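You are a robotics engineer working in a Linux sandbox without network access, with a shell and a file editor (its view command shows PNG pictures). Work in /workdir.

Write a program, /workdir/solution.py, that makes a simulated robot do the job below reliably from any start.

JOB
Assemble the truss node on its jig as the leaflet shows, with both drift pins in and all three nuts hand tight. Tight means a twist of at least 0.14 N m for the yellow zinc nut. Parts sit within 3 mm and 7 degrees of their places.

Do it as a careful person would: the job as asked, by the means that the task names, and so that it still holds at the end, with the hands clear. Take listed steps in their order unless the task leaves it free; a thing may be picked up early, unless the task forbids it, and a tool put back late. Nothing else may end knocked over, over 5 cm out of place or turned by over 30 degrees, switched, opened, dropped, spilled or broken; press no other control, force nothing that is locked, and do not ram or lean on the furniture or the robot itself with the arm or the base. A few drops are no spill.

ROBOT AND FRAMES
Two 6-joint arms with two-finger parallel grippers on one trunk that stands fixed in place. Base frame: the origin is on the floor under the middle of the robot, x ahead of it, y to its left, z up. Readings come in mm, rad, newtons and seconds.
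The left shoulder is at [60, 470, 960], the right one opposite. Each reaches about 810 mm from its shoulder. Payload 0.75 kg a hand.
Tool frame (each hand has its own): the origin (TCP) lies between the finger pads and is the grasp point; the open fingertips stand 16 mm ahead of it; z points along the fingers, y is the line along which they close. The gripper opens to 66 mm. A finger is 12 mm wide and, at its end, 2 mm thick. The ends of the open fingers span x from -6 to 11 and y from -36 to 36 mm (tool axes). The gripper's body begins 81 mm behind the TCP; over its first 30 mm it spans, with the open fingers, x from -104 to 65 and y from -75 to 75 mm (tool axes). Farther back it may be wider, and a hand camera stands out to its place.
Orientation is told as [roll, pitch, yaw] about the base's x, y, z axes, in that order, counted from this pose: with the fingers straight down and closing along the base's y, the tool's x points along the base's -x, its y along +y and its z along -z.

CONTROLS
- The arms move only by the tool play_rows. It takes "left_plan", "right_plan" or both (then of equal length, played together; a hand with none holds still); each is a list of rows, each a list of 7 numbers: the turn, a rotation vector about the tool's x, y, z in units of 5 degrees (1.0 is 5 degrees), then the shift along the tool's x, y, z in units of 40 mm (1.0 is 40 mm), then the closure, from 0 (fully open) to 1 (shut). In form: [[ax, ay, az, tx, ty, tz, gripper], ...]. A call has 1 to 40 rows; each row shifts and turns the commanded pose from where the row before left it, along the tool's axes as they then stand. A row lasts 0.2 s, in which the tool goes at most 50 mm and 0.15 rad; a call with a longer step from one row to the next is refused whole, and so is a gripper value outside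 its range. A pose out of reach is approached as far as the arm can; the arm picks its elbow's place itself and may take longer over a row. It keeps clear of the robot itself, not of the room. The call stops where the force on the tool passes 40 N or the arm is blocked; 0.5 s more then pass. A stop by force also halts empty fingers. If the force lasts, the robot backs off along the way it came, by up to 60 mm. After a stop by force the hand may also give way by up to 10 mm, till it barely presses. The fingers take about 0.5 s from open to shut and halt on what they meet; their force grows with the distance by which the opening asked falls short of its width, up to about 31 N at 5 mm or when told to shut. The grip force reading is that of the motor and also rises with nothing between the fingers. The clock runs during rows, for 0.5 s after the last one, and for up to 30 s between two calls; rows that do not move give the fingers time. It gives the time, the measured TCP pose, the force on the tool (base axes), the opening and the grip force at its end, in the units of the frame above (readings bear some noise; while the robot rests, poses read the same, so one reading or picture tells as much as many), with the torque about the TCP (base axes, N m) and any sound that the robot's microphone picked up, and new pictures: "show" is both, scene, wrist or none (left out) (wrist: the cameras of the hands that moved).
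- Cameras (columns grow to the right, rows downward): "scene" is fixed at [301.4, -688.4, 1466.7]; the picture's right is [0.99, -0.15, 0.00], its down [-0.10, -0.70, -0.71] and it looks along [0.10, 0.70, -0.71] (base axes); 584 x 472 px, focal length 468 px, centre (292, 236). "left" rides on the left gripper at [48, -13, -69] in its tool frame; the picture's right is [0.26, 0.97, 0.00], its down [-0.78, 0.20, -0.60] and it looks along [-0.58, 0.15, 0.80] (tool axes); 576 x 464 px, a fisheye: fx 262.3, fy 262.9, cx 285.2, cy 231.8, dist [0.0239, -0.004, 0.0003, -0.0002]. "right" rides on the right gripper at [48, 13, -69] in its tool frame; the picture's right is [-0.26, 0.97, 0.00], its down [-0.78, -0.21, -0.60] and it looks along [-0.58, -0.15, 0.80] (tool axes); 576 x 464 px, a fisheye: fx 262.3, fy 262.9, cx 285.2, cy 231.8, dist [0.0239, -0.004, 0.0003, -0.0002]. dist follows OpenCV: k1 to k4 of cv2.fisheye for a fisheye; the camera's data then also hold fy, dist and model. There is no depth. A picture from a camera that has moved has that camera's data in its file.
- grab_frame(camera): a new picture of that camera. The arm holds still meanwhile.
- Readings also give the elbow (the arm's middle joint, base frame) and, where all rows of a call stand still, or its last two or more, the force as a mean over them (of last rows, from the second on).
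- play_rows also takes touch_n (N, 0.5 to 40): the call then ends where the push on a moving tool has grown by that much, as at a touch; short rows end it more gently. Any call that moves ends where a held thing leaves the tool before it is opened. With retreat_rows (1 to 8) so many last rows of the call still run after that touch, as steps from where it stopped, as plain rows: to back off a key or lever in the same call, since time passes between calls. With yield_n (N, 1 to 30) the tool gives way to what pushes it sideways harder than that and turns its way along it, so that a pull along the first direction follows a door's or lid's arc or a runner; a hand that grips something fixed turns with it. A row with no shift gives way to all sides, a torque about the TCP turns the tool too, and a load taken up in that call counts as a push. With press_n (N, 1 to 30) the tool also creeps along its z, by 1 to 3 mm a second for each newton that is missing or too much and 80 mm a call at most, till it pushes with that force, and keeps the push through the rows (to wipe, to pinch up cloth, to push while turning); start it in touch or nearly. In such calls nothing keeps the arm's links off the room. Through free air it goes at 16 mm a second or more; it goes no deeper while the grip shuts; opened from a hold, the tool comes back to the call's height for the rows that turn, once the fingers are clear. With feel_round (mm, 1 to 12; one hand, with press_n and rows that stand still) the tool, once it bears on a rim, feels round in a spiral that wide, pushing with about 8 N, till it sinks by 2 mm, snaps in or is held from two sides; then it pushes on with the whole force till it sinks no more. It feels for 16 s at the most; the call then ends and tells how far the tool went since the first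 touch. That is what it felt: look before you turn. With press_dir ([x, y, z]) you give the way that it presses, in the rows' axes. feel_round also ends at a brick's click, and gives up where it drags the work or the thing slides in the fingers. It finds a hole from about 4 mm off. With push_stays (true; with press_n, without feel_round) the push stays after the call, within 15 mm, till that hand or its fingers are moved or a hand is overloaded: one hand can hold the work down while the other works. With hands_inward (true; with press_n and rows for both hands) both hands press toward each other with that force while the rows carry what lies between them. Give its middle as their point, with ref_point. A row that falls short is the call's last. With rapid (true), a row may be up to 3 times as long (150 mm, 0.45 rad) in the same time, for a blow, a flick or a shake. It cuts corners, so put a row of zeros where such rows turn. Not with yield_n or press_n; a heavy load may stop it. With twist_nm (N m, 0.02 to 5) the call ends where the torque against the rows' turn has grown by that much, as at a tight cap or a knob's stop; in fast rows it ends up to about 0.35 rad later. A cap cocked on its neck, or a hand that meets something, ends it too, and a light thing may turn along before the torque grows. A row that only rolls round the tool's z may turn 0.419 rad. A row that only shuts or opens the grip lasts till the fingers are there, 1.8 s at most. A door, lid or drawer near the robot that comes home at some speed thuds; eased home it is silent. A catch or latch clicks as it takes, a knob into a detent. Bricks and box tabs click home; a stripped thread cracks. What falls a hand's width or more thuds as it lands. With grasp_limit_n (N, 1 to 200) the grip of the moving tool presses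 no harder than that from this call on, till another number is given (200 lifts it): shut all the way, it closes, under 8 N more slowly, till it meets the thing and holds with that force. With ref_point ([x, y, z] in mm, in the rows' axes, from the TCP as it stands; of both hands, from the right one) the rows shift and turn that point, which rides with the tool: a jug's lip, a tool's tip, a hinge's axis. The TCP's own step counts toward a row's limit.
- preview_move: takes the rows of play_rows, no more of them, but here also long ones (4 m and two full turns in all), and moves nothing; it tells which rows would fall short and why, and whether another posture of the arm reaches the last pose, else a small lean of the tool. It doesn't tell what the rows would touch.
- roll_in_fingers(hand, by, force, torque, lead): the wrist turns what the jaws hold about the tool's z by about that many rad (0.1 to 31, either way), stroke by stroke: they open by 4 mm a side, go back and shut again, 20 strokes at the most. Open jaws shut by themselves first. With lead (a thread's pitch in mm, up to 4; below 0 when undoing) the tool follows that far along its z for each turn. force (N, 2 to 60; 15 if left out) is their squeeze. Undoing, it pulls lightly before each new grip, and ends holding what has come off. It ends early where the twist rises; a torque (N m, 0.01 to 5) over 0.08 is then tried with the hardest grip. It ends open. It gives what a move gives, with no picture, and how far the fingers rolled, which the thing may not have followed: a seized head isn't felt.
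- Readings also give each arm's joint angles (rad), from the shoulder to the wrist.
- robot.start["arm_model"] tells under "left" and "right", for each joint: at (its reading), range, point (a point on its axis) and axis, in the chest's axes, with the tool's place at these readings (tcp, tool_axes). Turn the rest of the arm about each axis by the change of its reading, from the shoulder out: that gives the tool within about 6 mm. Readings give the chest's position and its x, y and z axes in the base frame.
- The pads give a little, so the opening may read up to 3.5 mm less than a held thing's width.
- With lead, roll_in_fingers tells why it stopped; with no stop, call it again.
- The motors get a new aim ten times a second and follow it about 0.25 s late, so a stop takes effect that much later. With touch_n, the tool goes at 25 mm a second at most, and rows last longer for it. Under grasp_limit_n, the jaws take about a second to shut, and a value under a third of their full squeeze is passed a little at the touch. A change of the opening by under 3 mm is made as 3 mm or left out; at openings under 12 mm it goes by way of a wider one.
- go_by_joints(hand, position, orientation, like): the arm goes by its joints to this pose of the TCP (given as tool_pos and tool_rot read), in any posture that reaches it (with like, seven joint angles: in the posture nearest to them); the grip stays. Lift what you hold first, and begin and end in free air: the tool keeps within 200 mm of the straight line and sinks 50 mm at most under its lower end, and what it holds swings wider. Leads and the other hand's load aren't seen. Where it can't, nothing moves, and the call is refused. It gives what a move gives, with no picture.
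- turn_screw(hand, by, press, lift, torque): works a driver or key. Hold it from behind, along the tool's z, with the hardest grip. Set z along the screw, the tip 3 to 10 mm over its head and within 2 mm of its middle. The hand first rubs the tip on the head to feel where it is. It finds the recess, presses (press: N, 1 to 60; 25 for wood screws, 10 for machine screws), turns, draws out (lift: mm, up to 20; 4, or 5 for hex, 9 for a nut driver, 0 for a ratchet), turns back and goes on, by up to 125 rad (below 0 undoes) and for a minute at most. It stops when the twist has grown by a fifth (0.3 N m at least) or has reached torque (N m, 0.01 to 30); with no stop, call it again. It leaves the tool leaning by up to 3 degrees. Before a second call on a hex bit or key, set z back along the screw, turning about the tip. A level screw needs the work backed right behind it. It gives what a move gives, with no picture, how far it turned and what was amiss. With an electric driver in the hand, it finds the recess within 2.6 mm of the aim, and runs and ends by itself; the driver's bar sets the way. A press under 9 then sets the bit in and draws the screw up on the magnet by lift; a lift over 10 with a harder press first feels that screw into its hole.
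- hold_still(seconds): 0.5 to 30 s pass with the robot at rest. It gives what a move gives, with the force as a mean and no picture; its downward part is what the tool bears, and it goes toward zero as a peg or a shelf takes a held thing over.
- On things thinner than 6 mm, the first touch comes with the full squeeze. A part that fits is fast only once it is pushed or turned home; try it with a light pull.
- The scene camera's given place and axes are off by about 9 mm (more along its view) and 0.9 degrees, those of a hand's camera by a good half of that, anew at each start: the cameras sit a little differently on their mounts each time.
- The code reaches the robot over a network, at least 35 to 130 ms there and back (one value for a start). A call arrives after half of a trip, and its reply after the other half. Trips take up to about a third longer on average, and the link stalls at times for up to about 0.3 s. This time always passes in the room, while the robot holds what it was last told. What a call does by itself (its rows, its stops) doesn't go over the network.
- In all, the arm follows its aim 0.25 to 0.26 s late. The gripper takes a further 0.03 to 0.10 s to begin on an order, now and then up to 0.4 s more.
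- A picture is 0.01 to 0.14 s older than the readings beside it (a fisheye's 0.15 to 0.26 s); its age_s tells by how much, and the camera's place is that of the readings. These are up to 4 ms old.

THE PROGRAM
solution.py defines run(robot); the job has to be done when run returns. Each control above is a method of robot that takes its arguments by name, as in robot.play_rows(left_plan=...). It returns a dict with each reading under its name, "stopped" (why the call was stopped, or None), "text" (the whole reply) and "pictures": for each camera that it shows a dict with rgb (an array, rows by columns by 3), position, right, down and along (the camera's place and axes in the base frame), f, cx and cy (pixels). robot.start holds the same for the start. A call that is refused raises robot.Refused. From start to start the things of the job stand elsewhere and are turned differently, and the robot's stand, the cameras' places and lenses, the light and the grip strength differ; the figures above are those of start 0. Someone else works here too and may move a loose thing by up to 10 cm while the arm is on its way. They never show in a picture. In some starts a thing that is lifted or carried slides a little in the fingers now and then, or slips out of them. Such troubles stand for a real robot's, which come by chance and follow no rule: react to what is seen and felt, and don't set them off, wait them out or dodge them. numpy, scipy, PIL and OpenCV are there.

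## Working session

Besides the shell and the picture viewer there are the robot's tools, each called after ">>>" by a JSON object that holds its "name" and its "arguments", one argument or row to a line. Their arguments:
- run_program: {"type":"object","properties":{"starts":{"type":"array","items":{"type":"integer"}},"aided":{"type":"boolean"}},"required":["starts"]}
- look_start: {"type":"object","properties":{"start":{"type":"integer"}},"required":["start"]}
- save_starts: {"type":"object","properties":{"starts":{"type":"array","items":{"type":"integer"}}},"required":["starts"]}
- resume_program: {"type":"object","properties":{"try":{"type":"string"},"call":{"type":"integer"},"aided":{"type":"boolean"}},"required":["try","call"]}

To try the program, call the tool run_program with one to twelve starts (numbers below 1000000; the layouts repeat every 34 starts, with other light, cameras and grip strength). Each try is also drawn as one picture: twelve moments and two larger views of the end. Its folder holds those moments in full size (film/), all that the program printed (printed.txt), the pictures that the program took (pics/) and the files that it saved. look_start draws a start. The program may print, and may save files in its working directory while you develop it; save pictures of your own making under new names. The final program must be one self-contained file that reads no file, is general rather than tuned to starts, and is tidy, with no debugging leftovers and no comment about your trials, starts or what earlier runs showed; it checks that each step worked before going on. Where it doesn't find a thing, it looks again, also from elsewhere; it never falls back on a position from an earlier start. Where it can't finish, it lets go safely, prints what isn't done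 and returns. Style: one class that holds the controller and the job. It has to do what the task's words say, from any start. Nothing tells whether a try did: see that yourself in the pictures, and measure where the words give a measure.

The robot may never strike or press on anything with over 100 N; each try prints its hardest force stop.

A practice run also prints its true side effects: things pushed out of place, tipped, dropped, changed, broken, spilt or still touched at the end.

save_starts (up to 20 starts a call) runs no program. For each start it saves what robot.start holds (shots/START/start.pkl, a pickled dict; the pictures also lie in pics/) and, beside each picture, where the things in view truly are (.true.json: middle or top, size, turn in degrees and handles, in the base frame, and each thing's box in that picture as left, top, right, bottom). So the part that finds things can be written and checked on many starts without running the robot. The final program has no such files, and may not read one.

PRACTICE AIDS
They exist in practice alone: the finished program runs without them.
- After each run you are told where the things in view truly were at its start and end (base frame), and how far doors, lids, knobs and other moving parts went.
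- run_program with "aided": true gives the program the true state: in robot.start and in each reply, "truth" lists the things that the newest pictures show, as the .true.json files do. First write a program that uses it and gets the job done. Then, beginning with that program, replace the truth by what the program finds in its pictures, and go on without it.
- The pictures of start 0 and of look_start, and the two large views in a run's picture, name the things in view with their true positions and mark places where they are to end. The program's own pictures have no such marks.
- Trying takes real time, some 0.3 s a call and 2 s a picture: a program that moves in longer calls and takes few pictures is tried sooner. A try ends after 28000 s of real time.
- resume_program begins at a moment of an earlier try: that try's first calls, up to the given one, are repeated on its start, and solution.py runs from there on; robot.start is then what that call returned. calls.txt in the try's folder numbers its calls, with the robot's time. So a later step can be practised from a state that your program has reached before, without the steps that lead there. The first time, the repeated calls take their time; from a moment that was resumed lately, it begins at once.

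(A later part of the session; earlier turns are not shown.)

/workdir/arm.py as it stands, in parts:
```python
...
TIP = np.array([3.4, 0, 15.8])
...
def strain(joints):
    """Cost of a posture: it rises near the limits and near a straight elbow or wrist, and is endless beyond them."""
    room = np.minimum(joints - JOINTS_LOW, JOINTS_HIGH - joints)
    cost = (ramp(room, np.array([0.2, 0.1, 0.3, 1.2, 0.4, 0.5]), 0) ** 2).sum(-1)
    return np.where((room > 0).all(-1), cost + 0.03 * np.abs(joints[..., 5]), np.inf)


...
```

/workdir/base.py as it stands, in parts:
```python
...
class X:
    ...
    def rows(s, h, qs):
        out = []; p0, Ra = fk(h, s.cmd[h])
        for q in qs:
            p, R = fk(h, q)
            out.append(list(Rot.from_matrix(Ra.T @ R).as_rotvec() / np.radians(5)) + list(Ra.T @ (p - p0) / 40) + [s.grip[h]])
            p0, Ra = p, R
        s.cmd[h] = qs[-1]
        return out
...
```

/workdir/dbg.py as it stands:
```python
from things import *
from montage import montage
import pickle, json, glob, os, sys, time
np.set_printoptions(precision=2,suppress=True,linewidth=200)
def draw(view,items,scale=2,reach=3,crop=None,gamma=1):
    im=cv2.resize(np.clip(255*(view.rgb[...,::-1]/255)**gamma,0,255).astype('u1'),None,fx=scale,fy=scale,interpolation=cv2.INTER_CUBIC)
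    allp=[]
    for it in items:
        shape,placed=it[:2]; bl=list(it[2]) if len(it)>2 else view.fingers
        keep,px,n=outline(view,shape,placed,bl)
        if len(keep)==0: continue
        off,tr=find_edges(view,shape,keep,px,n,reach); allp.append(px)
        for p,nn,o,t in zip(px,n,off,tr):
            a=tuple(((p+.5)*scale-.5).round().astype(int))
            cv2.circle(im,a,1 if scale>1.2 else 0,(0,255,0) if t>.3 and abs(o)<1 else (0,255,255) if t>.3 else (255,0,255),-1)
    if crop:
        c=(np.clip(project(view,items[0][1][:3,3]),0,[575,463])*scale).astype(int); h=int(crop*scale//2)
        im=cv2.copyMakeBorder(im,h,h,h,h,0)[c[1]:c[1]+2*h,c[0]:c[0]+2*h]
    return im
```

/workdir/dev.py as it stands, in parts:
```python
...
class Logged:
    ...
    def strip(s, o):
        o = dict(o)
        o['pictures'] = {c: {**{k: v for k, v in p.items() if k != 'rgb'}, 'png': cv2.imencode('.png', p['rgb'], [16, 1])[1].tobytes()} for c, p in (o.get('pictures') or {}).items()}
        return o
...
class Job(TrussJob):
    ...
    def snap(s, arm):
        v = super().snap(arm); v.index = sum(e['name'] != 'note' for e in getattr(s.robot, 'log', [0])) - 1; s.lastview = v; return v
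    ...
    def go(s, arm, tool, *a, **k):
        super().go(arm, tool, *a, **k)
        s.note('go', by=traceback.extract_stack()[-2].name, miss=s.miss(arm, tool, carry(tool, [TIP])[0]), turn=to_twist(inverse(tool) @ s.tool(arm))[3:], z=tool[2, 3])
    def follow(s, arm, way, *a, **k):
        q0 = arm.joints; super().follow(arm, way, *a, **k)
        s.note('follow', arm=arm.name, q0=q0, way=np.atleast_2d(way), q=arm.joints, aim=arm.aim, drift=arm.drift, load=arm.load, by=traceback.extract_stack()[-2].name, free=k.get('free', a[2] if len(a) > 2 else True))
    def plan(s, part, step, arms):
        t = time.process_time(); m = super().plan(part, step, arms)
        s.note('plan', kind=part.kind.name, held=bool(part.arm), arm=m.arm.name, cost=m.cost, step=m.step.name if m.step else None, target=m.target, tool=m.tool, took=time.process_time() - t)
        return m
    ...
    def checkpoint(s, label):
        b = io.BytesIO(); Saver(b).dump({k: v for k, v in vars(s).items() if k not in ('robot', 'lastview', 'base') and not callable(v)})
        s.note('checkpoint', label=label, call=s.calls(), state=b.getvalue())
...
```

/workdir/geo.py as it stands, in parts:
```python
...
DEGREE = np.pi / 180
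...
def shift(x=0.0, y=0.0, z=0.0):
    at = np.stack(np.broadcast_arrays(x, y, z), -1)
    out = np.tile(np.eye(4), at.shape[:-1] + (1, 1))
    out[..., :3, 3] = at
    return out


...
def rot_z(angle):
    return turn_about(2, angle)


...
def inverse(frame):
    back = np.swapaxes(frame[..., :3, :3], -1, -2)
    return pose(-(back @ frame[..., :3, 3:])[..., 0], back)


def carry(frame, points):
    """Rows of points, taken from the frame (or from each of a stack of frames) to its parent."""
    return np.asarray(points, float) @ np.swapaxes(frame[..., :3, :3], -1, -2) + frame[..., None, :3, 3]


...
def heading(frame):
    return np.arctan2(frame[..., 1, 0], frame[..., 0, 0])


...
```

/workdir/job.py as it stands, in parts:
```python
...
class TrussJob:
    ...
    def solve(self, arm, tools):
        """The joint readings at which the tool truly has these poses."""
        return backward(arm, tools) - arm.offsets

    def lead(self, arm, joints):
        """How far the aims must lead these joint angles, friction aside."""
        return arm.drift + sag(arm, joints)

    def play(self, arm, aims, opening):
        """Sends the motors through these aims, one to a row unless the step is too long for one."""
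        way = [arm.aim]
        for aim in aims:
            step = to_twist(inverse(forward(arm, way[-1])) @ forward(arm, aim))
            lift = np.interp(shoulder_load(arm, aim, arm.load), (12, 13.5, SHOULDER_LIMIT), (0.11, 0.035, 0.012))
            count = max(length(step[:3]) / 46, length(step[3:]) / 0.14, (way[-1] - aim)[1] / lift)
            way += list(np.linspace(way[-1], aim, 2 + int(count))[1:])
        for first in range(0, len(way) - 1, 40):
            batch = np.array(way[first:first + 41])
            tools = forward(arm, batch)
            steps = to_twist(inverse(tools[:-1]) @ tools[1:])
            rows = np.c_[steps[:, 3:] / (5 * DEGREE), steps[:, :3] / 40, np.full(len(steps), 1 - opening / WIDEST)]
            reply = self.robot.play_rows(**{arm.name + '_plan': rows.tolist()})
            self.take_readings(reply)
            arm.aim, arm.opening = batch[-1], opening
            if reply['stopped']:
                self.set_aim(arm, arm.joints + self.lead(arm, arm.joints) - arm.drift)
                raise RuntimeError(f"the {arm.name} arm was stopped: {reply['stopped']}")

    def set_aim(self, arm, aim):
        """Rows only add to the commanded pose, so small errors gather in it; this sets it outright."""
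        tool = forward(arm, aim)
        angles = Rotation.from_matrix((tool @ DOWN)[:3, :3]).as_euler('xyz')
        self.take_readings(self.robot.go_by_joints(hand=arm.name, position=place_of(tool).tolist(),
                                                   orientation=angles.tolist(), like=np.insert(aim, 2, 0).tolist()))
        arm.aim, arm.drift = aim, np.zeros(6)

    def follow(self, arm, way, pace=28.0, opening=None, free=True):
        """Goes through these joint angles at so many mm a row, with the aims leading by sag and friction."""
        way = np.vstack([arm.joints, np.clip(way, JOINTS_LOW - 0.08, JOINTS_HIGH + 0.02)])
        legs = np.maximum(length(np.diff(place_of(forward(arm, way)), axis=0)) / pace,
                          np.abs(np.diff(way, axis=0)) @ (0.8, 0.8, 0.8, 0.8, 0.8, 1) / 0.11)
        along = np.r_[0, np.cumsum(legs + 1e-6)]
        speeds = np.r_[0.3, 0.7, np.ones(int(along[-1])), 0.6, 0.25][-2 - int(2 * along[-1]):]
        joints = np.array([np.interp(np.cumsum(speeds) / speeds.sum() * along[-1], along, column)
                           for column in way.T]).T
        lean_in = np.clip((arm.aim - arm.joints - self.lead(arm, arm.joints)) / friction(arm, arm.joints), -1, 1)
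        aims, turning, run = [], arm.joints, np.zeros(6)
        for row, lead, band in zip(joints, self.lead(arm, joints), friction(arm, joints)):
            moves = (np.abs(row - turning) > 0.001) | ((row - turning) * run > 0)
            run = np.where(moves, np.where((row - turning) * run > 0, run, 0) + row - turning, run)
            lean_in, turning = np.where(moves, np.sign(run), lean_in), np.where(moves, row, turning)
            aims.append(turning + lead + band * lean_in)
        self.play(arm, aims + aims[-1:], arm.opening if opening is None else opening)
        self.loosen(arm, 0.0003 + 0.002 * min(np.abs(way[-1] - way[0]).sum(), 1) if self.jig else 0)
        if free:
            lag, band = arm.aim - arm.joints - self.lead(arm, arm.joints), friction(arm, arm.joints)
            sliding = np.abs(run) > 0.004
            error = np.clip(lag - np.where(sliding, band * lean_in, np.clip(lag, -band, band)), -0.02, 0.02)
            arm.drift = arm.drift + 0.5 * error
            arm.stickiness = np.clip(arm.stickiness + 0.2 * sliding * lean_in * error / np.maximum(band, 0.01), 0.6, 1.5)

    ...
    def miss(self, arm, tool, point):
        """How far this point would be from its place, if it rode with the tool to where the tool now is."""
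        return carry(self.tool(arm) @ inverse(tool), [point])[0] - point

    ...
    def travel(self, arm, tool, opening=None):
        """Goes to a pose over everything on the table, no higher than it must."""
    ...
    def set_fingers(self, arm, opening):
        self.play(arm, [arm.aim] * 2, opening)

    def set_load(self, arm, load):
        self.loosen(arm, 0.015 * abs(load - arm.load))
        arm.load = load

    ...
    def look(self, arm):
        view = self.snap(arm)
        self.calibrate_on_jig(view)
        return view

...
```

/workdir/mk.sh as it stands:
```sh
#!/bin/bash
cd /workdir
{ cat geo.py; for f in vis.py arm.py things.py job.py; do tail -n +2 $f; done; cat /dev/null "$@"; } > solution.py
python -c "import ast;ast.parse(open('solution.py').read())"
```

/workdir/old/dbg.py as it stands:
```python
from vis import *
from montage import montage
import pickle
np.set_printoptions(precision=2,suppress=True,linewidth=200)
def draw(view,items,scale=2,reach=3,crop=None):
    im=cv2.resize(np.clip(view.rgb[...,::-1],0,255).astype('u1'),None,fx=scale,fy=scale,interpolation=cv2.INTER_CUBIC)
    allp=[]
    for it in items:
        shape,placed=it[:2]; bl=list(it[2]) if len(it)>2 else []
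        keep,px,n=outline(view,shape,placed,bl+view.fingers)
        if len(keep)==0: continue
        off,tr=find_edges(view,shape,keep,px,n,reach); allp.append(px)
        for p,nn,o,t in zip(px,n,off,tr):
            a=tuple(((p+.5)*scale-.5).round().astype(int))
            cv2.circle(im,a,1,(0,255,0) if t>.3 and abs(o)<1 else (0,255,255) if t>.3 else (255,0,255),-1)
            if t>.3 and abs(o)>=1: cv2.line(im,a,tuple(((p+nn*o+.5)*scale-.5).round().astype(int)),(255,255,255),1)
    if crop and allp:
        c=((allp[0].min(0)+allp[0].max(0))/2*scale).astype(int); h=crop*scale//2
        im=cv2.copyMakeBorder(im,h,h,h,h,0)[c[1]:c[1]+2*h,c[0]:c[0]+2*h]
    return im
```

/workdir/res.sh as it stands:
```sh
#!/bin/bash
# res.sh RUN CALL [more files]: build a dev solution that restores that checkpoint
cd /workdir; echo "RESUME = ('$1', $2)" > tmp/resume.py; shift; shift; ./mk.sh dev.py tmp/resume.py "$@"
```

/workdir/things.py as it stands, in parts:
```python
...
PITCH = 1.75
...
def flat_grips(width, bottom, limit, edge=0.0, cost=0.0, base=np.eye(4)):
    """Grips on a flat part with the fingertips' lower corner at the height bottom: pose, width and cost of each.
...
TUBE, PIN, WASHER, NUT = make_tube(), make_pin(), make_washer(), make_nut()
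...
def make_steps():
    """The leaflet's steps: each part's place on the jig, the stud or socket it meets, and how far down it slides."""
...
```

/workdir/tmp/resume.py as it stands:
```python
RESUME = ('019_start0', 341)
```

View /workdir/runs/022_start0/film.png

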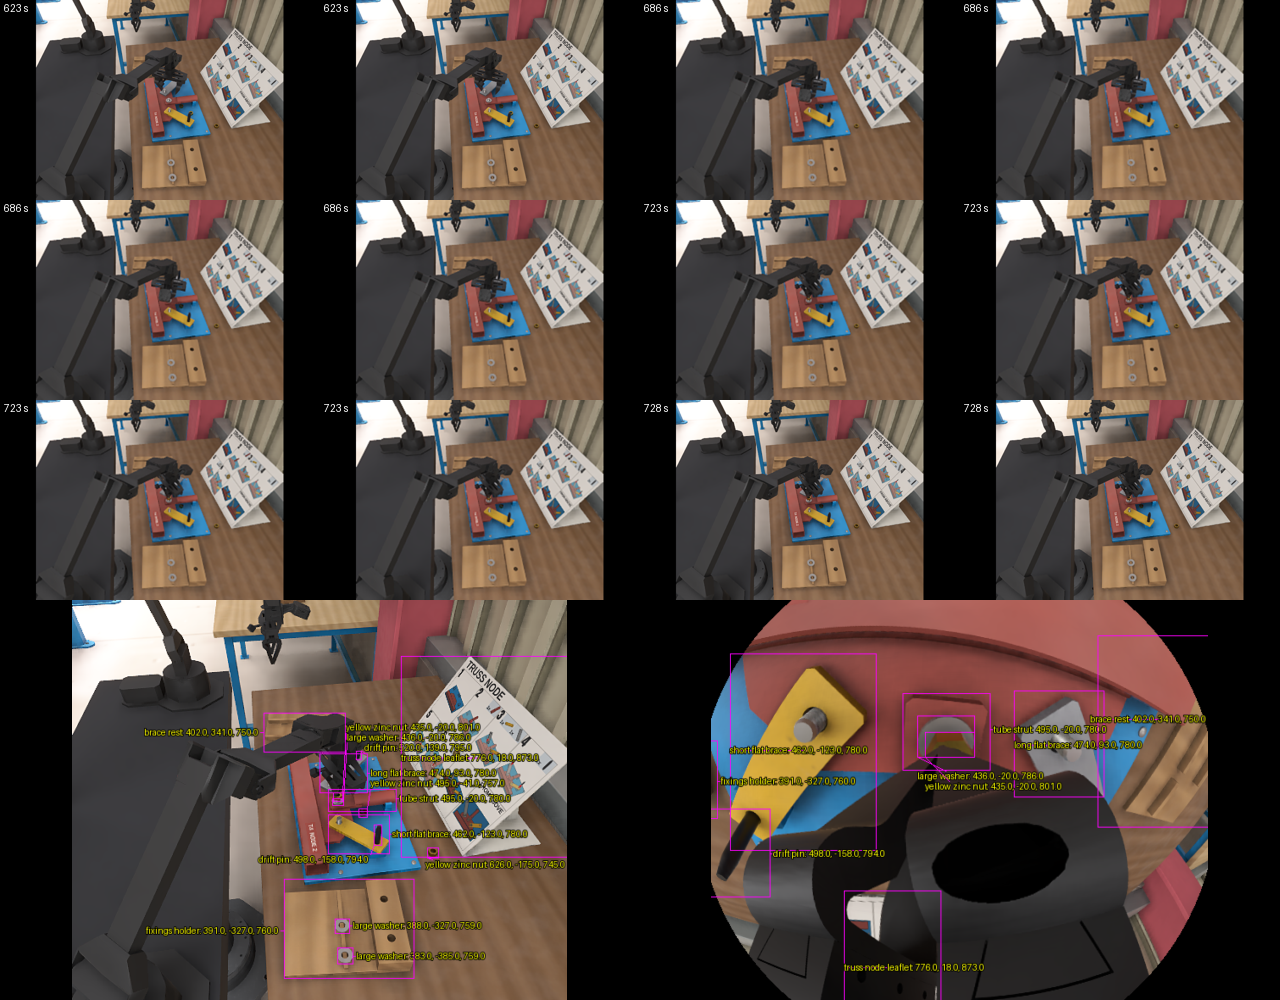

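```bash
cd /workdir && cat > tmp/e2.py <<'EOF'
class Job(Job):
    def truth(s, arm, label):
        v = s.snap(arm); o = s.robot.log[-1]['o']
        t = [t for t in o.get('truth', []) if 'nut' in t['name'] and t['centre'][2] > 770]
        tool = s.tool(arm)
        print(label, [(t['centre'], t['yaw'], t['tilt']) for t in t], 'tip', carry(tool, [TIP])[0].round(1), 'yaw %.1f' % (heading(tool) / DEGREE), 'w', arm.width)
    def swing(s, arm, tool, axis, angle, rise=0, opening=None, pace=15):
        a = np.linspace(0, angle, 2 + int(abs(angle) / 0.1))
        tools = shift(*axis) @ shift(z=rise * a / angle) @ rot_z(-a) @ shift(*-axis) @ tool
        s.follow(arm, s.solve(arm, tools), pace, opening, free=False)
        return tools[-1]
    def run(s):
        step = make_steps()[8]; arm = s.arms[1]; part = arm.held
        move = s.plan(part, step, [arm])
        def tool(rise): return shift(z=rise) @ s.jig.frame @ move.target @ inverse(part.frame)
        axis = carry(s.jig.frame, [step.axis + (0, 0, 55)])[0]
        s.truth(arm, 'over')
        at = tool(7); s.go(arm, at, 3, free=False); s.truth(arm, 'down')
        for i in range(4):
            s.go(arm, shift(z=12) @ at, 3, free=False); s.truth(arm, 'pull')
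            s.go(arm, at, 3, free=False); s.truth(arm, 'down')
            at = s.swing(arm, at, axis, 0.35); s.truth(arm, 'turned')
        print(arm.joints)
EOF
./res.sh 022_start0 358 tmp/e2.py
```

```text
(no output)
```

>>> {"name": "resume_program", "arguments": {
  "try": "022_start0",
  "call": 358,
  "aided": true
}}

```text
start 0: the program ran to its end; ended at 677 s after 27 calls; force stops 0; side effects: node nut2 is still touched; picture: runs/023_start0/film.png
truly, at the start (base frame, mm): long flat brace middle [318.0, 353.0, 765.0], turned -98.0 degrees; short flat brace middle [402.0, 341.0, 765.0], turned -98.0 degrees; tube strut middle [624.0, 260.0, 757.0], turned 4.0 degrees; drift pin middle [476.0, -295.0, 792.0], turned -95.0 degrees; drift pin middle [469.0, -374.0, 792.0], turned -95.0 degrees; large washer middle [393.0, -269.0, 759.0], turned -95.0 degrees; large washer middle [388.0, -327.0, 759.0], turned -95.0 degrees; large washer middle [383.0, -384.0, 759.0], turned -95.0 degrees; yellow zinc nut middle [495.0, -41.0, 757.0], turned -89.0 degrees; yellow zinc nut middle [626.0, -175.0, 745.0], turned -173.0 degrees; yellow zinc nut middle [529.0, -93.0, 757.0], turned 176.0 degrees; brace rest middle [402.0, 341.0, 750.0], turned -98.0 degrees; fixings holder middle [390.0, -327.0, 760.0], turned -95.0 degrees
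truly, at the end (base frame, mm): long flat brace middle [474.0, 93.0, 780.0], turned 45.0 degrees; short flat brace middle [462.0, -123.0, 780.0], turned 135.0 degrees; tube strut middle [495.0, -20.0, 780.0], turned -89.0 degrees; drift pin middle [520.0, 139.0, 795.0], turned 17.0 degrees; drift pin middle [498.0, -158.0, 794.0], turned -42.0 degrees; large washer middle [436.0, -20.0, 786.0], turned -64.0 degrees; large washer middle [388.0, -327.0, 759.0], turned -95.0 degrees; large washer middle [383.0, -385.0, 759.0], turned -96.0 degrees; yellow zinc nut middle [495.0, -41.0, 757.0], turned -89.0 degrees; yellow zinc nut middle [626.0, -175.0, 745.0], turned -173.0 degrees; yellow zinc nut middle [435.0, -20.0, 802.0], turned 130.0 degrees; brace rest middle [402.0, 341.0, 750.0], turned -98.0 degrees; fixings holder middle [391.0, -327.0, 760.0], turned -96.0 degrees; truss node leaflet middle [776.0, 18.0, 873.0], turned -88.0 degrees
over [([435.0, -21.0, 806.0], -149.0, 2)] tip [437.4 -18.9 803.9] yaw -121.0 w 18.0
down [([435.0, -20.0, 802.0], -150.0, 0)] tip [437.9 -18.5 799.7] yaw -121.0 w 18.0
pull [([436.0, -20.0, 814.0], -150.0, 0)] tip [439.1 -18.4 811.9] yaw -121.0 w 18.0
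down [([435.0, -20.0, 802.0], -150.0, 0)] tip [438.  -18.3 799.8] yaw -120.9 w 18.0
turned [([435.0, -20.0, 802.0], -169.0, 0)] tip [438.5 -18.9 799.7] yaw -140.6 w 18.0
pull [([435.0, -20.0, 802.0], -170.0, 0)] tip [437.7 -19.4 800.7] yaw -140.5 w 18.3
down [([435.0, -20.0, 802.0], -170.0, 0)] tip [438.3 -19.1 800.5] yaw -140.7 w 18.0
turned [([435.0, -20.0, 802.0], 170.0, 0)] tip [438.5 -19.6 800.5] yaw -160.4 w 18.3
pull [([435.0, -20.0, 802.0], 170.0, 0)] tip [437.7 -20.  802.2] yaw -160.6 w 18.0
down [([435.0, -20.0, 802.0], 170.0, 0)] tip [438.2 -19.9 802. ] yaw -160.7 w 18.0
turned [([435.0, -20.0, 802.0], 150.0, 0)] tip [438.3 -20.1 801.9] yaw 179.6 w 18.0
pull [([435.0, -20.0, 802.0], 150.0, 0)] tip [437.6 -20.3 804. ] yaw 179.3 w 18.0
down [([435.0, -20.0, 802.0], 150.0, 0)] tip [438.2 -20.3 803.7] yaw 179.3 w 18.0
turned [([435.0, -20.0, 802.0], 130.0, 0)] tip [438.  -20.6 803.4] yaw 159.4 w 18.0
[ 0.93619371  0.95402011  0.8531063  -0.19199642  1.25645165  1.29184154]
```

```bash
cd /workdir && python - <<'EOF'
import re
s=open('job.py').read()
s=s.replace('''    def play(self, arm, aims, opening):
        """Sends the motors through these aims, one to a row unless the step is too long for one."""''','''    def play(self, arm, aims, opening, **stops):
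        """Sends the motors through these aims, one to a row unless the step is too long for one."""''')
s=s.replace("reply = self.robot.play_rows(**{arm.name + '_plan': rows.tolist()})","reply = self.robot.play_rows(**{arm.name + '_plan': rows.tolist()}, **stops)")
s=s.replace("def follow(self, arm, way, pace=28.0, opening=None, free=True):","def follow(self, arm, way, pace=28.0, opening=None, free=True, **stops):")
s=s.replace("self.play(arm, aims + aims[-1:], arm.opening if opening is None else opening)","self.play(arm, aims + aims[-1:], arm.opening if opening is None else opening, **stops)")
open('job.py','w').write(s)
EOF
cat > tmp/e3.py <<'EOF'
class Job(Job):
    def truth(s, arm, label, pic=True):
        t = ''
        if pic:
            v = s.snap(arm); o = s.robot.log[-1]['o']
            t = [(t['centre'], t['yaw'], t['tilt']) for t in o.get('truth', []) if 'nut' in t['name'] and t['centre'][2] > 770]
        tool = s.tool(arm)
        o = next(e['o'] for e in s.robot.log[::-1] if e['name'] == 'play_rows')
        print(label, t, 'tip', carry(tool, [TIP])[0].round(1), 'yaw %.1f' % (heading(tool) / DEGREE), 'w', arm.width, 'Tz', o[arm.name + '_ft_torque'][2], 'lag', ((arm.aim - arm.joints - s.lead(arm, arm.joints)) * 1000).round()[3:], o.get('sound', ''))
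    def swing(s, arm, tool, axis, angle, rise=0, opening=None, pace=15, **k):
        a = np.linspace(0, angle, 2 + int(abs(angle) / 0.1))
        tools = shift(*axis) @ shift(z=rise * a / angle) @ rot_z(-a) @ shift(*-axis) @ tool
        s.follow(arm, s.solve(arm, tools), pace, opening, **k)
        return tools[-1]
    def run(s):
        step = make_steps()[8]; arm = s.arms[1]; part = arm.held
        move = s.plan(part, step, [arm])
        def tool(rise): return shift(z=rise) @ s.jig.frame @ move.target @ inverse(part.frame)
        axis = carry(s.jig.frame, [step.axis + (0, 0, 55)])[0]
        at = tool(7); s.go(arm, at, 3, free=False); s.truth(arm, 'down')
        at = s.swing(arm, at, axis, np.pi / 3, free=False); s.truth(arm, 'turned')
        s.set_fingers(arm, 33); arm.held = None; part.arm = None; s.set_load(arm, 0)
        nut = s.jig.frame @ step.frame @ shift(z=10)
        frames = [g[0] for g in flat_grips(19, -1.5, 35, 1.5)]
        G = frames[7 + 5]
        yaws = np.arange(36) * 10 * DEGREE
        costs = strain(s.solve(arm, nut @ rot_z(yaws) @ G)); print(costs.round(1))
        k = min(range(0, 36, 6), key=lambda k: max(costs[(k - j) % 36] for j in range(13)))
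        span = 2 * np.pi / 3; z = 9.7
        for i in range(24):
            start = s.jig.frame @ step.frame @ shift(z=max(z, 0)) @ rot_z(yaws[k]) @ G
            if i == 0: s.go(arm, shift(z=25) @ s.tool(arm), 10); s.travel(arm, shift(z=25) @ start); s.look(arm); s.go(arm, start, 8)
            else:
                s.set_fingers(arm, 33)
                s.swing(arm, at, axis, -span)
                s.set_aim(arm, arm.aim - arm.drift)
            m = s.miss(arm, start, axis)
            s.set_fingers(arm, 0); w = arm.width
            if i == 14: s.checkpoint('late')
            try:
                at = s.swing(arm, start, axis, span, -PITCH / 3 * (z > 0), free=False, twist_nm=0.15)
            except RuntimeError as e:
                print(e); print(next(e['o']['text'] for e in s.robot.log[::-1] if e['name'] == 'play_rows')[-300:])
                s.truth(arm, 'stop'); now = s.tool(arm)
                for a in (0.05, 0.1, 0.15, 0.2, 0.25, 0.3, 0.4, 0.5):
                    s.go(arm, shift(*axis) @ rot_z(-a) @ shift(*-axis) @ now, 10, free=False); s.truth(arm, f'  +{a}')
                break
            z -= PITCH / 3
            s.truth(arm, f'{i} z {z + 792:.1f} miss {m.round(1)} w {w}', i % 3 == 0)
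        s.go(arm, s.tool(arm), 10, free=False); s.set_fingers(arm, 33); s.go(arm, shift(z=40) @ s.tool(arm), 10); s.truth(arm, 'end')
EOF
./res.sh 022_start0 358 tmp/e3.py
```

```text
(no output)
```

>>> {"name": "resume_program", "arguments": {
  "try": "022_start0",
  "call": 358,
  "aided": true
}}

```text
start 0: the program ran to its end; ended at 690 s after 34 calls; force stops 0; side effects: none; picture: runs/024_start0/film.png
truly, at the start (base frame, mm): long flat brace middle [318.0, 353.0, 765.0], turned -98.0 degrees; short flat brace middle [402.0, 341.0, 765.0], turned -98.0 degrees; tube strut middle [624.0, 260.0, 757.0], turned 4.0 degrees; drift pin middle [476.0, -295.0, 792.0], turned -95.0 degrees; drift pin middle [469.0, -374.0, 792.0], turned -95.0 degrees; large washer middle [393.0, -269.0, 759.0], turned -95.0 degrees; large washer middle [388.0, -327.0, 759.0], turned -95.0 degrees; large washer middle [383.0, -384.0, 759.0], turned -95.0 degrees; yellow zinc nut middle [495.0, -41.0, 757.0], turned -89.0 degrees; yellow zinc nut middle [626.0, -175.0, 745.0], turned -173.0 degrees; yellow zinc nut middle [529.0, -93.0, 757.0], turned 176.0 degrees; brace rest middle [402.0, 341.0, 750.0], turned -98.0 degrees; fixings holder middle [390.0, -327.0, 760.0], turned -95.0 degrees
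truly, at the end (base frame, mm): long flat brace middle [474.0, 93.0, 780.0], turned 45.0 degrees; short flat brace middle [462.0, -123.0, 780.0], turned 135.0 degrees; tube strut middle [495.0, -20.0, 780.0], turned -89.0 degrees; drift pin middle [520.0, 139.0, 795.0], turned 17.0 degrees; drift pin middle [498.0, -158.0, 794.0], turned -42.0 degrees; large washer middle [436.0, -20.0, 786.0], turned -64.0 degrees; large washer middle [388.0, -327.0, 759.0], turned -95.0 degrees; large washer middle [383.0, -385.0, 759.0], turned -96.0 degrees; yellow zinc nut middle [495.0, -41.0, 757.0], turned -89.0 degrees; yellow zinc nut middle [626.0, -175.0, 745.0], turned -173.0 degrees; yellow zinc nut middle [435.0, -20.0, 802.0], turned 153.0 degrees; brace rest middle [402.0, 341.0, 750.0], turned -98.0 degrees; fixings holder middle [391.0, -327.0, 760.0], turned -96.0 degrees; truss node leaflet middle [776.0, 18.0, 873.0], turned -88.0 degrees
down [([435.0, -20.0, 802.0], -149.0, 0)] tip [437.8 -18.5 800. ] yaw -120.8 w 18.3 Tz 0.0 lag [-3.  6.  6.] 
turned [([435.0, -20.0, 802.0], 150.0, 0)] tip [438.8 -20.2 799.4] yaw 179.4 w 18.3 Tz 0.04 lag [-3.  5.  9.] 
[inf inf inf inf inf inf inf inf inf inf inf inf inf inf 1.1 0.1 0.  0.1
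 0.1 0.1 0.1 0.2 0.9 inf 0.9 0.2 0.1 0.1 0.1 0.1 0.  0.1 1.  inf inf inf]
the right arm was stopped: stopped in row 9 (right hand): the torque grew by the amount asked; the commanded pose is now the measured one
w: [280.1, -266.9, 1022.9]
right joints allow a turn about the tool's z of: [1.745, -4.189]
chest position: [0.0, 0.0, 960.0]
chest axes: [[1.0, 0.0, 0.0], [0.0, 1.0, 0.0], [0.0, 0.0, 1.0]]
stopped in row 9 (right hand): the torque grew by the amount asked; the commanded pose is now the measured one
stop [([435.0, -20.0, 802.0], 153.0, 0)] tip [425.4 -28.6 807.6] yaw 148.3 w 0.0 Tz -0.04 lag [-0. -7.  0.] 
  +0.05 [([435.0, -20.0, 802.0], 153.0, 0)] tip [425.2 -27.4 809.8] yaw 145.6 w 0.0 Tz 0.04 lag [ 5. -6.  2.] 
  +0.1 [([435.0, -20.0, 802.0], 153.0, 0)] tip [425.3 -26.5 810.4] yaw 142.8 w 0.0 Tz 0.01 lag [  3. -12.   1.] 
  +0.15 [([435.0, -20.0, 802.0], 153.0, 0)] tip [424.6 -26.1 809.4] yaw 139.8 w 0.0 Tz 0.06 lag [ 4. -7.  1.] 
  +0.2 [([435.0, -20.0, 802.0], 153.0, 0)] tip [424.3 -25.4 809.7] yaw 136.7 w 0.0 Tz 0.04 lag [ 2. -0. -1.] 
  +0.25 [([435.0, -20.0, 802.0], 153.0, 0)] tip [424.2 -24.9 809.3] yaw 134.1 w 0.0 Tz 0.09 lag [ 2. -3.  3.] 
  +0.3 [([435.0, -20.0, 802.0], 153.0, 0)] tip [424.3 -23.9 809.5] yaw 131.2 w 0.0 Tz 0.05 lag [-1. -3.  4.] 
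  +0.4 [([435.0, -20.0, 802.0], 153.0, 0)] tip [424.4 -23.2 810.2] yaw 125.6 w 0.0 Tz 0.0 lag [ 4. -6.  4.] 
  +0.5 [([435.0, -20.0, 802.0], 153.0, 0)] tip [423.5 -22.3 808.6] yaw 119.5 w 0.0 Tz 0.0 lag [2. 7. 2.] 
end [([435.0, -20.0, 802.0], 153.0, 0)] tip [421.5 -22.1 851. ] yaw 120.0 w 33.1 Tz -0.03 lag [-3.  3.  5.]
```

```bash
cd /workdir && sed -i 's/frames\[7 + 5\]/frames[7 - 5]/' tmp/e3.py && ./res.sh 022_start0 358 tmp/e3.py
```

```text
(no output)
```

>>> {"name": "resume_program", "arguments": {
  "try": "022_start0",
  "call": 358,
  "aided": true
}}

```text
start 0: the program ran to its end; ended at 1210 s after 159 calls; force stops 0; side effects: none; picture: runs/025_start0/film.png
truly, at the start (base frame, mm): long flat brace middle [318.0, 353.0, 765.0], turned -98.0 degrees; short flat brace middle [402.0, 341.0, 765.0], turned -98.0 degrees; tube strut middle [624.0, 260.0, 757.0], turned 4.0 degrees; drift pin middle [476.0, -295.0, 792.0], turned -95.0 degrees; drift pin middle [469.0, -374.0, 792.0], turned -95.0 degrees; large washer middle [393.0, -269.0, 759.0], turned -95.0 degrees; large washer middle [388.0, -327.0, 759.0], turned -95.0 degrees; large washer middle [383.0, -384.0, 759.0], turned -95.0 degrees; yellow zinc nut middle [495.0, -41.0, 757.0], turned -89.0 degrees; yellow zinc nut middle [626.0, -175.0, 745.0], turned -173.0 degrees; yellow zinc nut middle [529.0, -93.0, 757.0], turned 176.0 degrees; brace rest middle [402.0, 341.0, 750.0], turned -98.0 degrees; fixings holder middle [390.0, -327.0, 760.0], turned -95.0 degrees
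truly, at the end (base frame, mm): long flat brace middle [474.0, 93.0, 780.0], turned 45.0 degrees; short flat brace middle [462.0, -123.0, 780.0], turned 135.0 degrees; tube strut middle [495.0, -20.0, 780.0], turned -89.0 degrees; drift pin middle [520.0, 139.0, 795.0], turned 17.0 degrees; drift pin middle [498.0, -158.0, 794.0], turned -42.0 degrees; large washer middle [436.0, -20.0, 785.0], turned -66.0 degrees; large washer middle [388.0, -327.0, 759.0], turned -95.0 degrees; large washer middle [383.0, -385.0, 759.0], turned -96.0 degrees; yellow zinc nut middle [495.0, -41.0, 757.0], turned -89.0 degrees; yellow zinc nut middle [626.0, -175.0, 745.0], turned -173.0 degrees; yellow zinc nut middle [435.0, -20.0, 792.0], turned -151.0 degrees; brace rest middle [402.0, 341.0, 750.0], turned -98.0 degrees; fixings holder middle [391.0, -327.0, 760.0], turned -96.0 degrees; truss node leaflet middle [776.0, 18.0, 873.0], turned -88.0 degrees
0, -20.0, 796.0], 30.0, 0)] tip [437.2 -21.1 794.1] yaw -179.8 w 18.0 Tz 0.04 lag [-3. 11.  5.] 
10 z 795.3 miss [ 0.5 -0.8 -1.7] w 18.0  tip [436.7 -21.  793. ] yaw 179.9 w 18.0 Tz 0.04 lag [-5.  5.  2.] 
11 z 794.7 miss [ 0.9 -0.7 -0.7] w 18.0  tip [436.7 -21.1 793.5] yaw 179.9 w 18.0 Tz 0.05 lag [-5. -1.  4.] 
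12 z 794.1 miss [ 0.8 -0.6 -2.1] w 18.0 [([435.0, -20.0, 794.0], 31.0, 0)] tip [436.8 -21.1 791.7] yaw -179.8 w 18.0 Tz 0.06 lag [-8.  2.  8.] 
13 z 793.5 miss [ 0.2 -0.4 -1.3] w 18.0  tip [437.2 -21.1 791.9] yaw 179.9 w 18.0 Tz 0.04 lag [-4.  0.  2.] 
14 z 793.0 miss [-0.4  0.1 -0.2] w 18.0  tip [437.1 -21.1 793.1] yaw 180.0 w 18.0 Tz 0.01 lag [-3. -0.  4.] 
15 z 792.4 miss [ 0.9 -0.5 -0.1] w 18.0 [([435.0, -20.0, 793.0], 30.0, 0)] tip [437.2 -21.2 791.8] yaw -179.9 w 18.0 Tz 0.05 lag [-5.  7.  6.] 
16 z 791.8 miss [ 0.7 -0.4 -0.8] w 18.0  tip [437.2 -21.  790.7] yaw 179.9 w 18.0 Tz -0.08 lag [-8. -4.  7.] 
the right arm was stopped: stopped in row 28 (right hand): the torque grew by the amount asked; the commanded pose is now the measured one
: [216.0, -281.8, 1143.9]
right joints allow a turn about the tool's z of: [3.316, -2.793]
chest position: [0.0, 0.0, 960.0]
chest axes: [[1.0, 0.0, 0.0], [0.0, 1.0, 0.0], [0.0, 0.0, 1.0]]
stopped in row 28 (right hand): the torque grew by the amount asked; the commanded pose is now the measured one
stop [([435.0, -20.0, 792.0], -149.0, 0)] tip [437.3 -20.1 791.7] yaw -120.9 w 18.3 Tz 0.1 lag [ 0. -0.  0.] 
  +0.05 [([435.0, -20.0, 792.0], -149.0, 0)] tip [437.4 -20.  791.6] yaw -121.1 w 18.3 Tz 0.23 lag [-5. -0. 49.] 
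  +0.1 [([435.0, -20.0, 792.0], -149.0, 0)] tip [436.9 -20.5 792. ] yaw -123.8 w 18.8 Tz 0.42 lag [ 2. -2. 44.] 
  +0.15 [([435.0, -20.0, 792.0], -150.0, 0)] tip [437.  -20.5 792.2] yaw -126.6 w 19.1 Tz 0.4 lag [  4. -11.  44.] 
  +0.2 [([435.0, -20.0, 792.0], -150.0, 0)] tip [437.5 -20.6 792.2] yaw -129.3 w 19.4 Tz 0.31 lag [ 2. -7. 48.] 
  +0.25 [([435.0, -20.0, 792.0], -151.0, 0)] tip [437.3 -20.8 792.1] yaw -132.4 w 19.7 Tz 0.35 lag [ 1. -0. 45.] 
  +0.3 [([435.0, -20.0, 792.0], -151.0, 0)] tip [437.2 -20.9 792.1] yaw -135.9 w 20.0 Tz 0.34 lag [ 2. -4. 35.] 
  +0.4 [([435.0, -20.0, 792.0], -151.0, 0)] tip [437.2 -20.6 792.3] yaw -141.7 w 20.3 Tz 0.25 lag [ 0. -1. 34.] 
  +0.5 [([435.0, -20.0, 792.0], -151.0, 0)] tip [436.5 -21.2 792. ] yaw -148.3 w 20.6 Tz 0.22 lag [ 1.  1. 20.] 
end [([435.0, -20.0, 792.0], -151.0, 0)] tip [436.2 -21.2 833.4] yaw -148.2 w 32.8 Tz 0.02 lag [ 1.  2. -0.]
```

```bash
cd /workdir && python show.py 025_start0 0 30 -v -q | cut -c1-150; cat runs/025_start0/printed.txt | head -16 | cut -c1-200
```

```text
   plan nut held True right cost 0.35 -> middle nut [75.  0. 52.] toolz [-0.15 -0.03 -0.99] took 0.0
1 play_rows go/follow/follow/play 7 t 648.3 right [436.3, -15.8, 813.6] w 18.3 F [-7.8, -9.4, 2.3] 
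3 play_rows swing/follow/follow/play 18 t 652.7 right [438.0, -17.9, 814.6] w 18.3 F [-6.7, -9.1, 1.6] 
5 play_rows run/run/set_fingers/play 2 t 654.0 right [438.1, -17.8, 813.8] w 33.1 F [-6.8, -8.7, 0.0] 
6 play_rows go/follow/follow/play 7 t 656.0 right [438.2, -17.1, 841.0] w 33.1 F [0.9, -0.2, -4.1] 
7 go_by_joints run/run/travel/set_aim 0 t 656.9 right [438.2, -16.9, 841.5] w 33.1 F [2.3, 3.6, -2.2] 
8 play_rows travel/follow/follow/play 34 t 664.3 right [434.2, -22.4, 838.0] w 33.1 F [0.3, -0.7, 2.9] 
   jig v9 share 0.59 n 136 change [-0.06  0.41  0.42] [-0.11 -0.08  0.09]
10 play_rows go/follow/follow/play 8 t 666.8 right [432.1, -22.3, 810.3] w 33.1 F [-2.2, -1.9, 1.1] 
11 play_rows run/run/set_fingers/play 2 t 668.0 right [433.8, -21.4, 810.4] w 18.0 F [1.4, 0.1, 3.0] 
12 play_rows swing/follow/follow/play 40 t 680.6 right [430.8, -16.1, 815.4] w 18.0 F [-4.1, -6.7, -3.0] 
13 play_rows swing/follow/follow/play 12 t 683.6 right [431.7, -15.0, 816.8] w 18.0 F [-3.9, -7.0, -3.9] 
15 play_rows run/run/set_fingers/play 2 t 685.0 right [432.5, -13.5, 819.0] w 33.1 F [-4.0, -6.8, 0.3] 
16 play_rows swing/follow/follow/play 40 t 693.6 right [432.5, -19.9, 814.9] w 33.1 F [-5.2, -5.9, 1.4] 
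17 play_rows swing/follow/follow/play 13 t 696.8 right [435.3, -20.7, 813.7] w 33.1 F [-7.0, -6.2, 0.6] 
18 go_by_joints run/run/set_aim 0 t 697.6 right [435.3, -20.7, 813.7] w 33.1 F [-3.5, -3.0, 1.0] 
19 play_rows run/run/set_fingers/play 2 t 698.8 right [433.8, -21.3, 813.4] w 18.0 F [-6.5, -6.1, 3.6] 
20 play_rows swing/follow/follow/play 40 t 713.0 right [430.7, -16.0, 819.0] w 18.0 F [-4.2, -6.6, 1.2] 
21 play_rows swing/follow/follow/play 12 t 716.1 right [431.7, -14.8, 820.1] w 18.0 F [-1.9, -2.9, 1.8] 
22 play_rows run/run/set_fingers/play 2 t 717.3 right [431.3, -14.0, 819.9] w 33.1 F [-3.4, -5.4, 1.1] 
23 play_rows swing/follow/follow/play 40 t 725.9 right [431.0, -21.1, 812.2] w 33.1 F [-5.6, -4.9, 0.9] 
24 play_rows swing/follow/follow/play 12 t 728.9 right [433.8, -22.0, 810.9] w 33.1 F [-4.2, -4.0, 0.3] 
25 go_by_joints run/run/set_aim 0 t 729.7 right [433.9, -22.0, 810.9] w 33.1 F [-4.2, -4.0, 1.1] 
26 play_rows run/run/set_fingers/play 2 t 730.9 right [434.1, -21.9, 810.8] w 18.0 F [-0.7, 1.1, 2.4] 
27 play_rows swing/follow/follow/play 40 t 739.6 right [430.3, -16.1, 816.1] w 18.0 F [-4.4, -5.1, 0.1] 
28 play_rows swing/follow/follow/play 12 t 742.6 right [431.1, -14.7, 817.3] w 18.0 F [-4.4, -6.9, 0.4] 
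29 play_rows run/run/set_fingers/play 2 t 743.8 right [431.9, -14.7, 817.9] w 33.1 F [-4.4, -7.1, -0.3] 
30 play_rows swing/follow/follow/play 40 t 752.4 right [432.1, -21.2, 811.7] w 33.1 F [-5.0, -4.7, 1.6] 
down [([435.0, -20.0, 802.0], -149.0, 0)] tip [437.8 -18.5 800. ] yaw -120.8 w 18.3 Tz 0.0 lag [-3.  6.  6.] 
turned [([435.0, -20.0, 802.0], 150.0, 0)] tip [438.8 -20.2 799.4] yaw 179.4 w 18.3 Tz 0.04 lag [-3.  5.  9.] 
[0.  0.  0.  0.  0.  0.  0.  0.  0.  0.  0.  0.  0.  0.1 0.9 inf inf inf
 inf inf inf inf inf inf inf inf inf inf inf inf inf inf 0.9 0.1 0.  0. ]
0 z 801.1 miss [-2.  -0.9 -2.1] w 18.0 [([435.0, -20.0, 801.0], 30.0, 0)] tip [437.4 -21.1 798.8] yaw 179.9 w 18.0 Tz 0.08 lag [-10.  -3.   8.] 
1 z 800.5 miss [1.5 0.8 1.9] w 18.0  tip [437.5 -20.9 802.1] yaw -180.0 w 18.0 Tz -0.04 lag [-6. -1.  7.] 
2 z 800.0 miss [ 0.  -0.5 -0.3] w 18.0  tip [436.9 -20.9 799.2] yaw 179.8 w 18.0 Tz -0.03 lag [-6. -5.  2.] 
3 z 799.4 miss [-0.6  0.1 -0.5] w 18.0 [([435.0, -20.0, 800.0], 30.0, 0)] tip [437.7 -21.1 798.4] yaw 180.0 w 18.0 Tz 0.02 lag [-4.  3.  4.] 
4 z 798.8 miss [-0.9 -0.2  0.1] w 18.0  tip [437.8 -20.9 798.5] yaw -180.0 w 18.0 Tz 0.04 lag [-3.  1.  4.] 
5 z 798.2 miss [-0.5 -0.3 -0.6] w 18.0  tip [437.4 -21.3 797.4] yaw 179.9 w 18.0 Tz 0.05 lag [ 0.  5. -1.] 
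6 z 797.6 miss [-0.2 -0.2  0.5] w 18.0 [([435.0, -20.0, 798.0], 31.0, 0)] tip [437.3 -21.1 797.7] yaw -179.7 w 18.0 Tz 0.03 lag [-2.  8.  7.] 
7 z 797.0 miss [-0.5 -0.4 -1.5] w 18.0  tip [437.2 -21.1 795.3] yaw -179.6 w 18.0 Tz 0.04 lag [-4. 13.  8.] 
8 z 796.5 miss [-0.2 -0.4 -1.2] w 18.0  tip [436.9 -21.2 795.5] yaw -179.9 w 18.0 Tz 0.11 lag [-2.  6.  4.] 
9 z 795.9 miss [-0.4 -0.4 -1.6] w 18.0 [([435.0, -20.0, 796.0], 30.0, 0)] tip [437.2 -21.1 794.1] yaw -179.8 w 18.0 Tz 0.04 lag [-3. 11.  5.] 
10 z 795.3 miss [ 0.5 -0.8 -1.7] w 18.0  tip [436.7 -21.  793. ] yaw 179.9 w 18.0 Tz 0.04 lag [-5.  5.  2.] 
11 z 794.7 miss [ 0.9 -0.7 -0.7] w 18.0  tip [436.7 -21.1 793.5] yaw 179.9 w 18.0 Tz 0.05 lag [-5. -1.  4.] 
```

```bash
cd /workdir
cat replay.py; python show.py 019_start20 0 60 | cut -c1-400 | head -30; python show.py 019_start11 0 60 | grep -v jig | cut -c1-600 | head
```

```text
from dbg import *
from job import *
def load(run):
    d=run if os.path.isdir(run) else sorted(glob.glob(f'/workdir/runs/{run}*'))[0]
    return pickle.load(open(d+'/log.pkl','rb'))
def full(o):
    o=dict(o); o['pictures']={c:{**p,'rgb':cv2.imdecode(np.frombuffer(p['png'],'u1'),1)} for c,p in o['pictures'].items()}
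    return o
class End(BaseException): pass
class Replay:
    class Refused(Exception): pass
    def __init__(s,log,stop=None):
        s.calls=[e for e in log if e['name']!='note']; s.start=full(s.calls[0]['o']); s.i=0; s.stop=stop or len(s.calls)
    def note(s,*a,**k): pass
    def __getattr__(s,name):
        def call(**k):
            s.i+=1
            if s.i>=s.stop: raise End('end of log')
            e=s.calls[s.i]
            if e['name']!=name: raise End(f'diverged at {s.i}: {name} vs {e["name"]}')
            return full(e['o'])
        return call
NAMES={'tube strut':'tube strut','long brace':'long flat brace','short brace':'short flat brace','drift pin':'drift pin','washer':'large washer','nut':'yellow zinc nut'}
def truth(start):
    out={}
    for f in glob.glob(f'/workdir/shots/{start%34}/pics/*.true.json'):
        for t in json.load(open(f))['things']: out[(t['name'],tuple(t['centre']))]=t
    return list(out.values())
   parts [('long brace', [327.0, 326.0, 765.0], np.float32(0.98)), ('short brace', [414.0, 323.0, 761.0], np.float32(0.7)), ('washer', [483.0, -367.0, 759.0], np.float32(0.91)), ('washer', [477.0, -425.0, 759.0], np.float32(0.91)), ('washer', [490.0, -310.0, 759.0], np.float32(0.86)), ('tube strut', [744.0, 314.0, 757.0], np.float32(0.6)), ('drift pin', [563.0, -416.0, 793.0], np.float32(0.95)), (
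== tube strut call 28 index 28
   plan tube strut held False left cost inf -> tube strut [135.   0.  40.] toolz [-0.81  0.52 -0.28] took 0.3
== tube strut call 28 index 28
   plan tube strut held False left cost inf -> tube strut [135.   0.  40.] toolz [-0.81  0.52 -0.28] took 0.3
== tube strut call 28 index 28
   plan tube strut held False left cost inf -> tube strut [135.   0.  40.] toolz [-0.81  0.52 -0.28] took 0.3
== tube strut call 28 index 28
   plan tube strut held False left cost inf -> tube strut [135.   0.  40.] toolz [-0.81  0.52 -0.28] took 0.3
== tube strut call 28 index 28
   plan tube strut held False left cost inf -> tube strut [135.   0.  40.] toolz [-0.81  0.52 -0.28] took 0.3
   parts [('long brace', [458.0, 475.0, 765.0], np.float32(0.78)), ('short brace', [543.0, 468.0, 765.0], np.float32(0.92)), ('washer', [540.0, -105.0, 761.0], np.float32(0.88)), ('washer', [542.0, -163.0, 762.0], np.float32(0.89)), ('washer', [543.0, -221.0, 761.0], np.float32(0.92)), ('tube strut', [681.0, 388.0, 757.0], np.float32(0.68)), ('drift pin', [628.0, -121.0, 794.0], np.float32(1.0)), ('drift pin', [627.0, -200.0, 795.0], np.float32(0.99)), ('nut', [369.0, -117.0, 745.0], np.float32(0.74)), ('nut', [332.0, 83.0, 746.0], np.float32(0.78)), ('nut', [626.0, -298.0, 747.0], np.float32(
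== tube strut call 28 index 28
   plan tube strut held False left cost inf -> tube strut [135.   0.  40.] toolz [ 0.8  -0.59 -0.1 ] took 0.2
== tube strut call 28 index 28
   plan tube strut held False left cost inf -> tube strut [135.   0.  40.] toolz [ 0.8  -0.59 -0.1 ] took 0.2
== tube strut call 28 index 28
   plan tube strut held False left cost inf -> tube strut [135.   0.  40.] toolz [ 0.8  -0.59 -0.1 ] took 0.2
== tube strut call 28 index 28
   plan tube strut held False left cost inf -> tube strut [135.   0.  40.] toolz [ 0.8  -0.59 -0.1 ] took 0.2
== tube strut call 28 index 28
```

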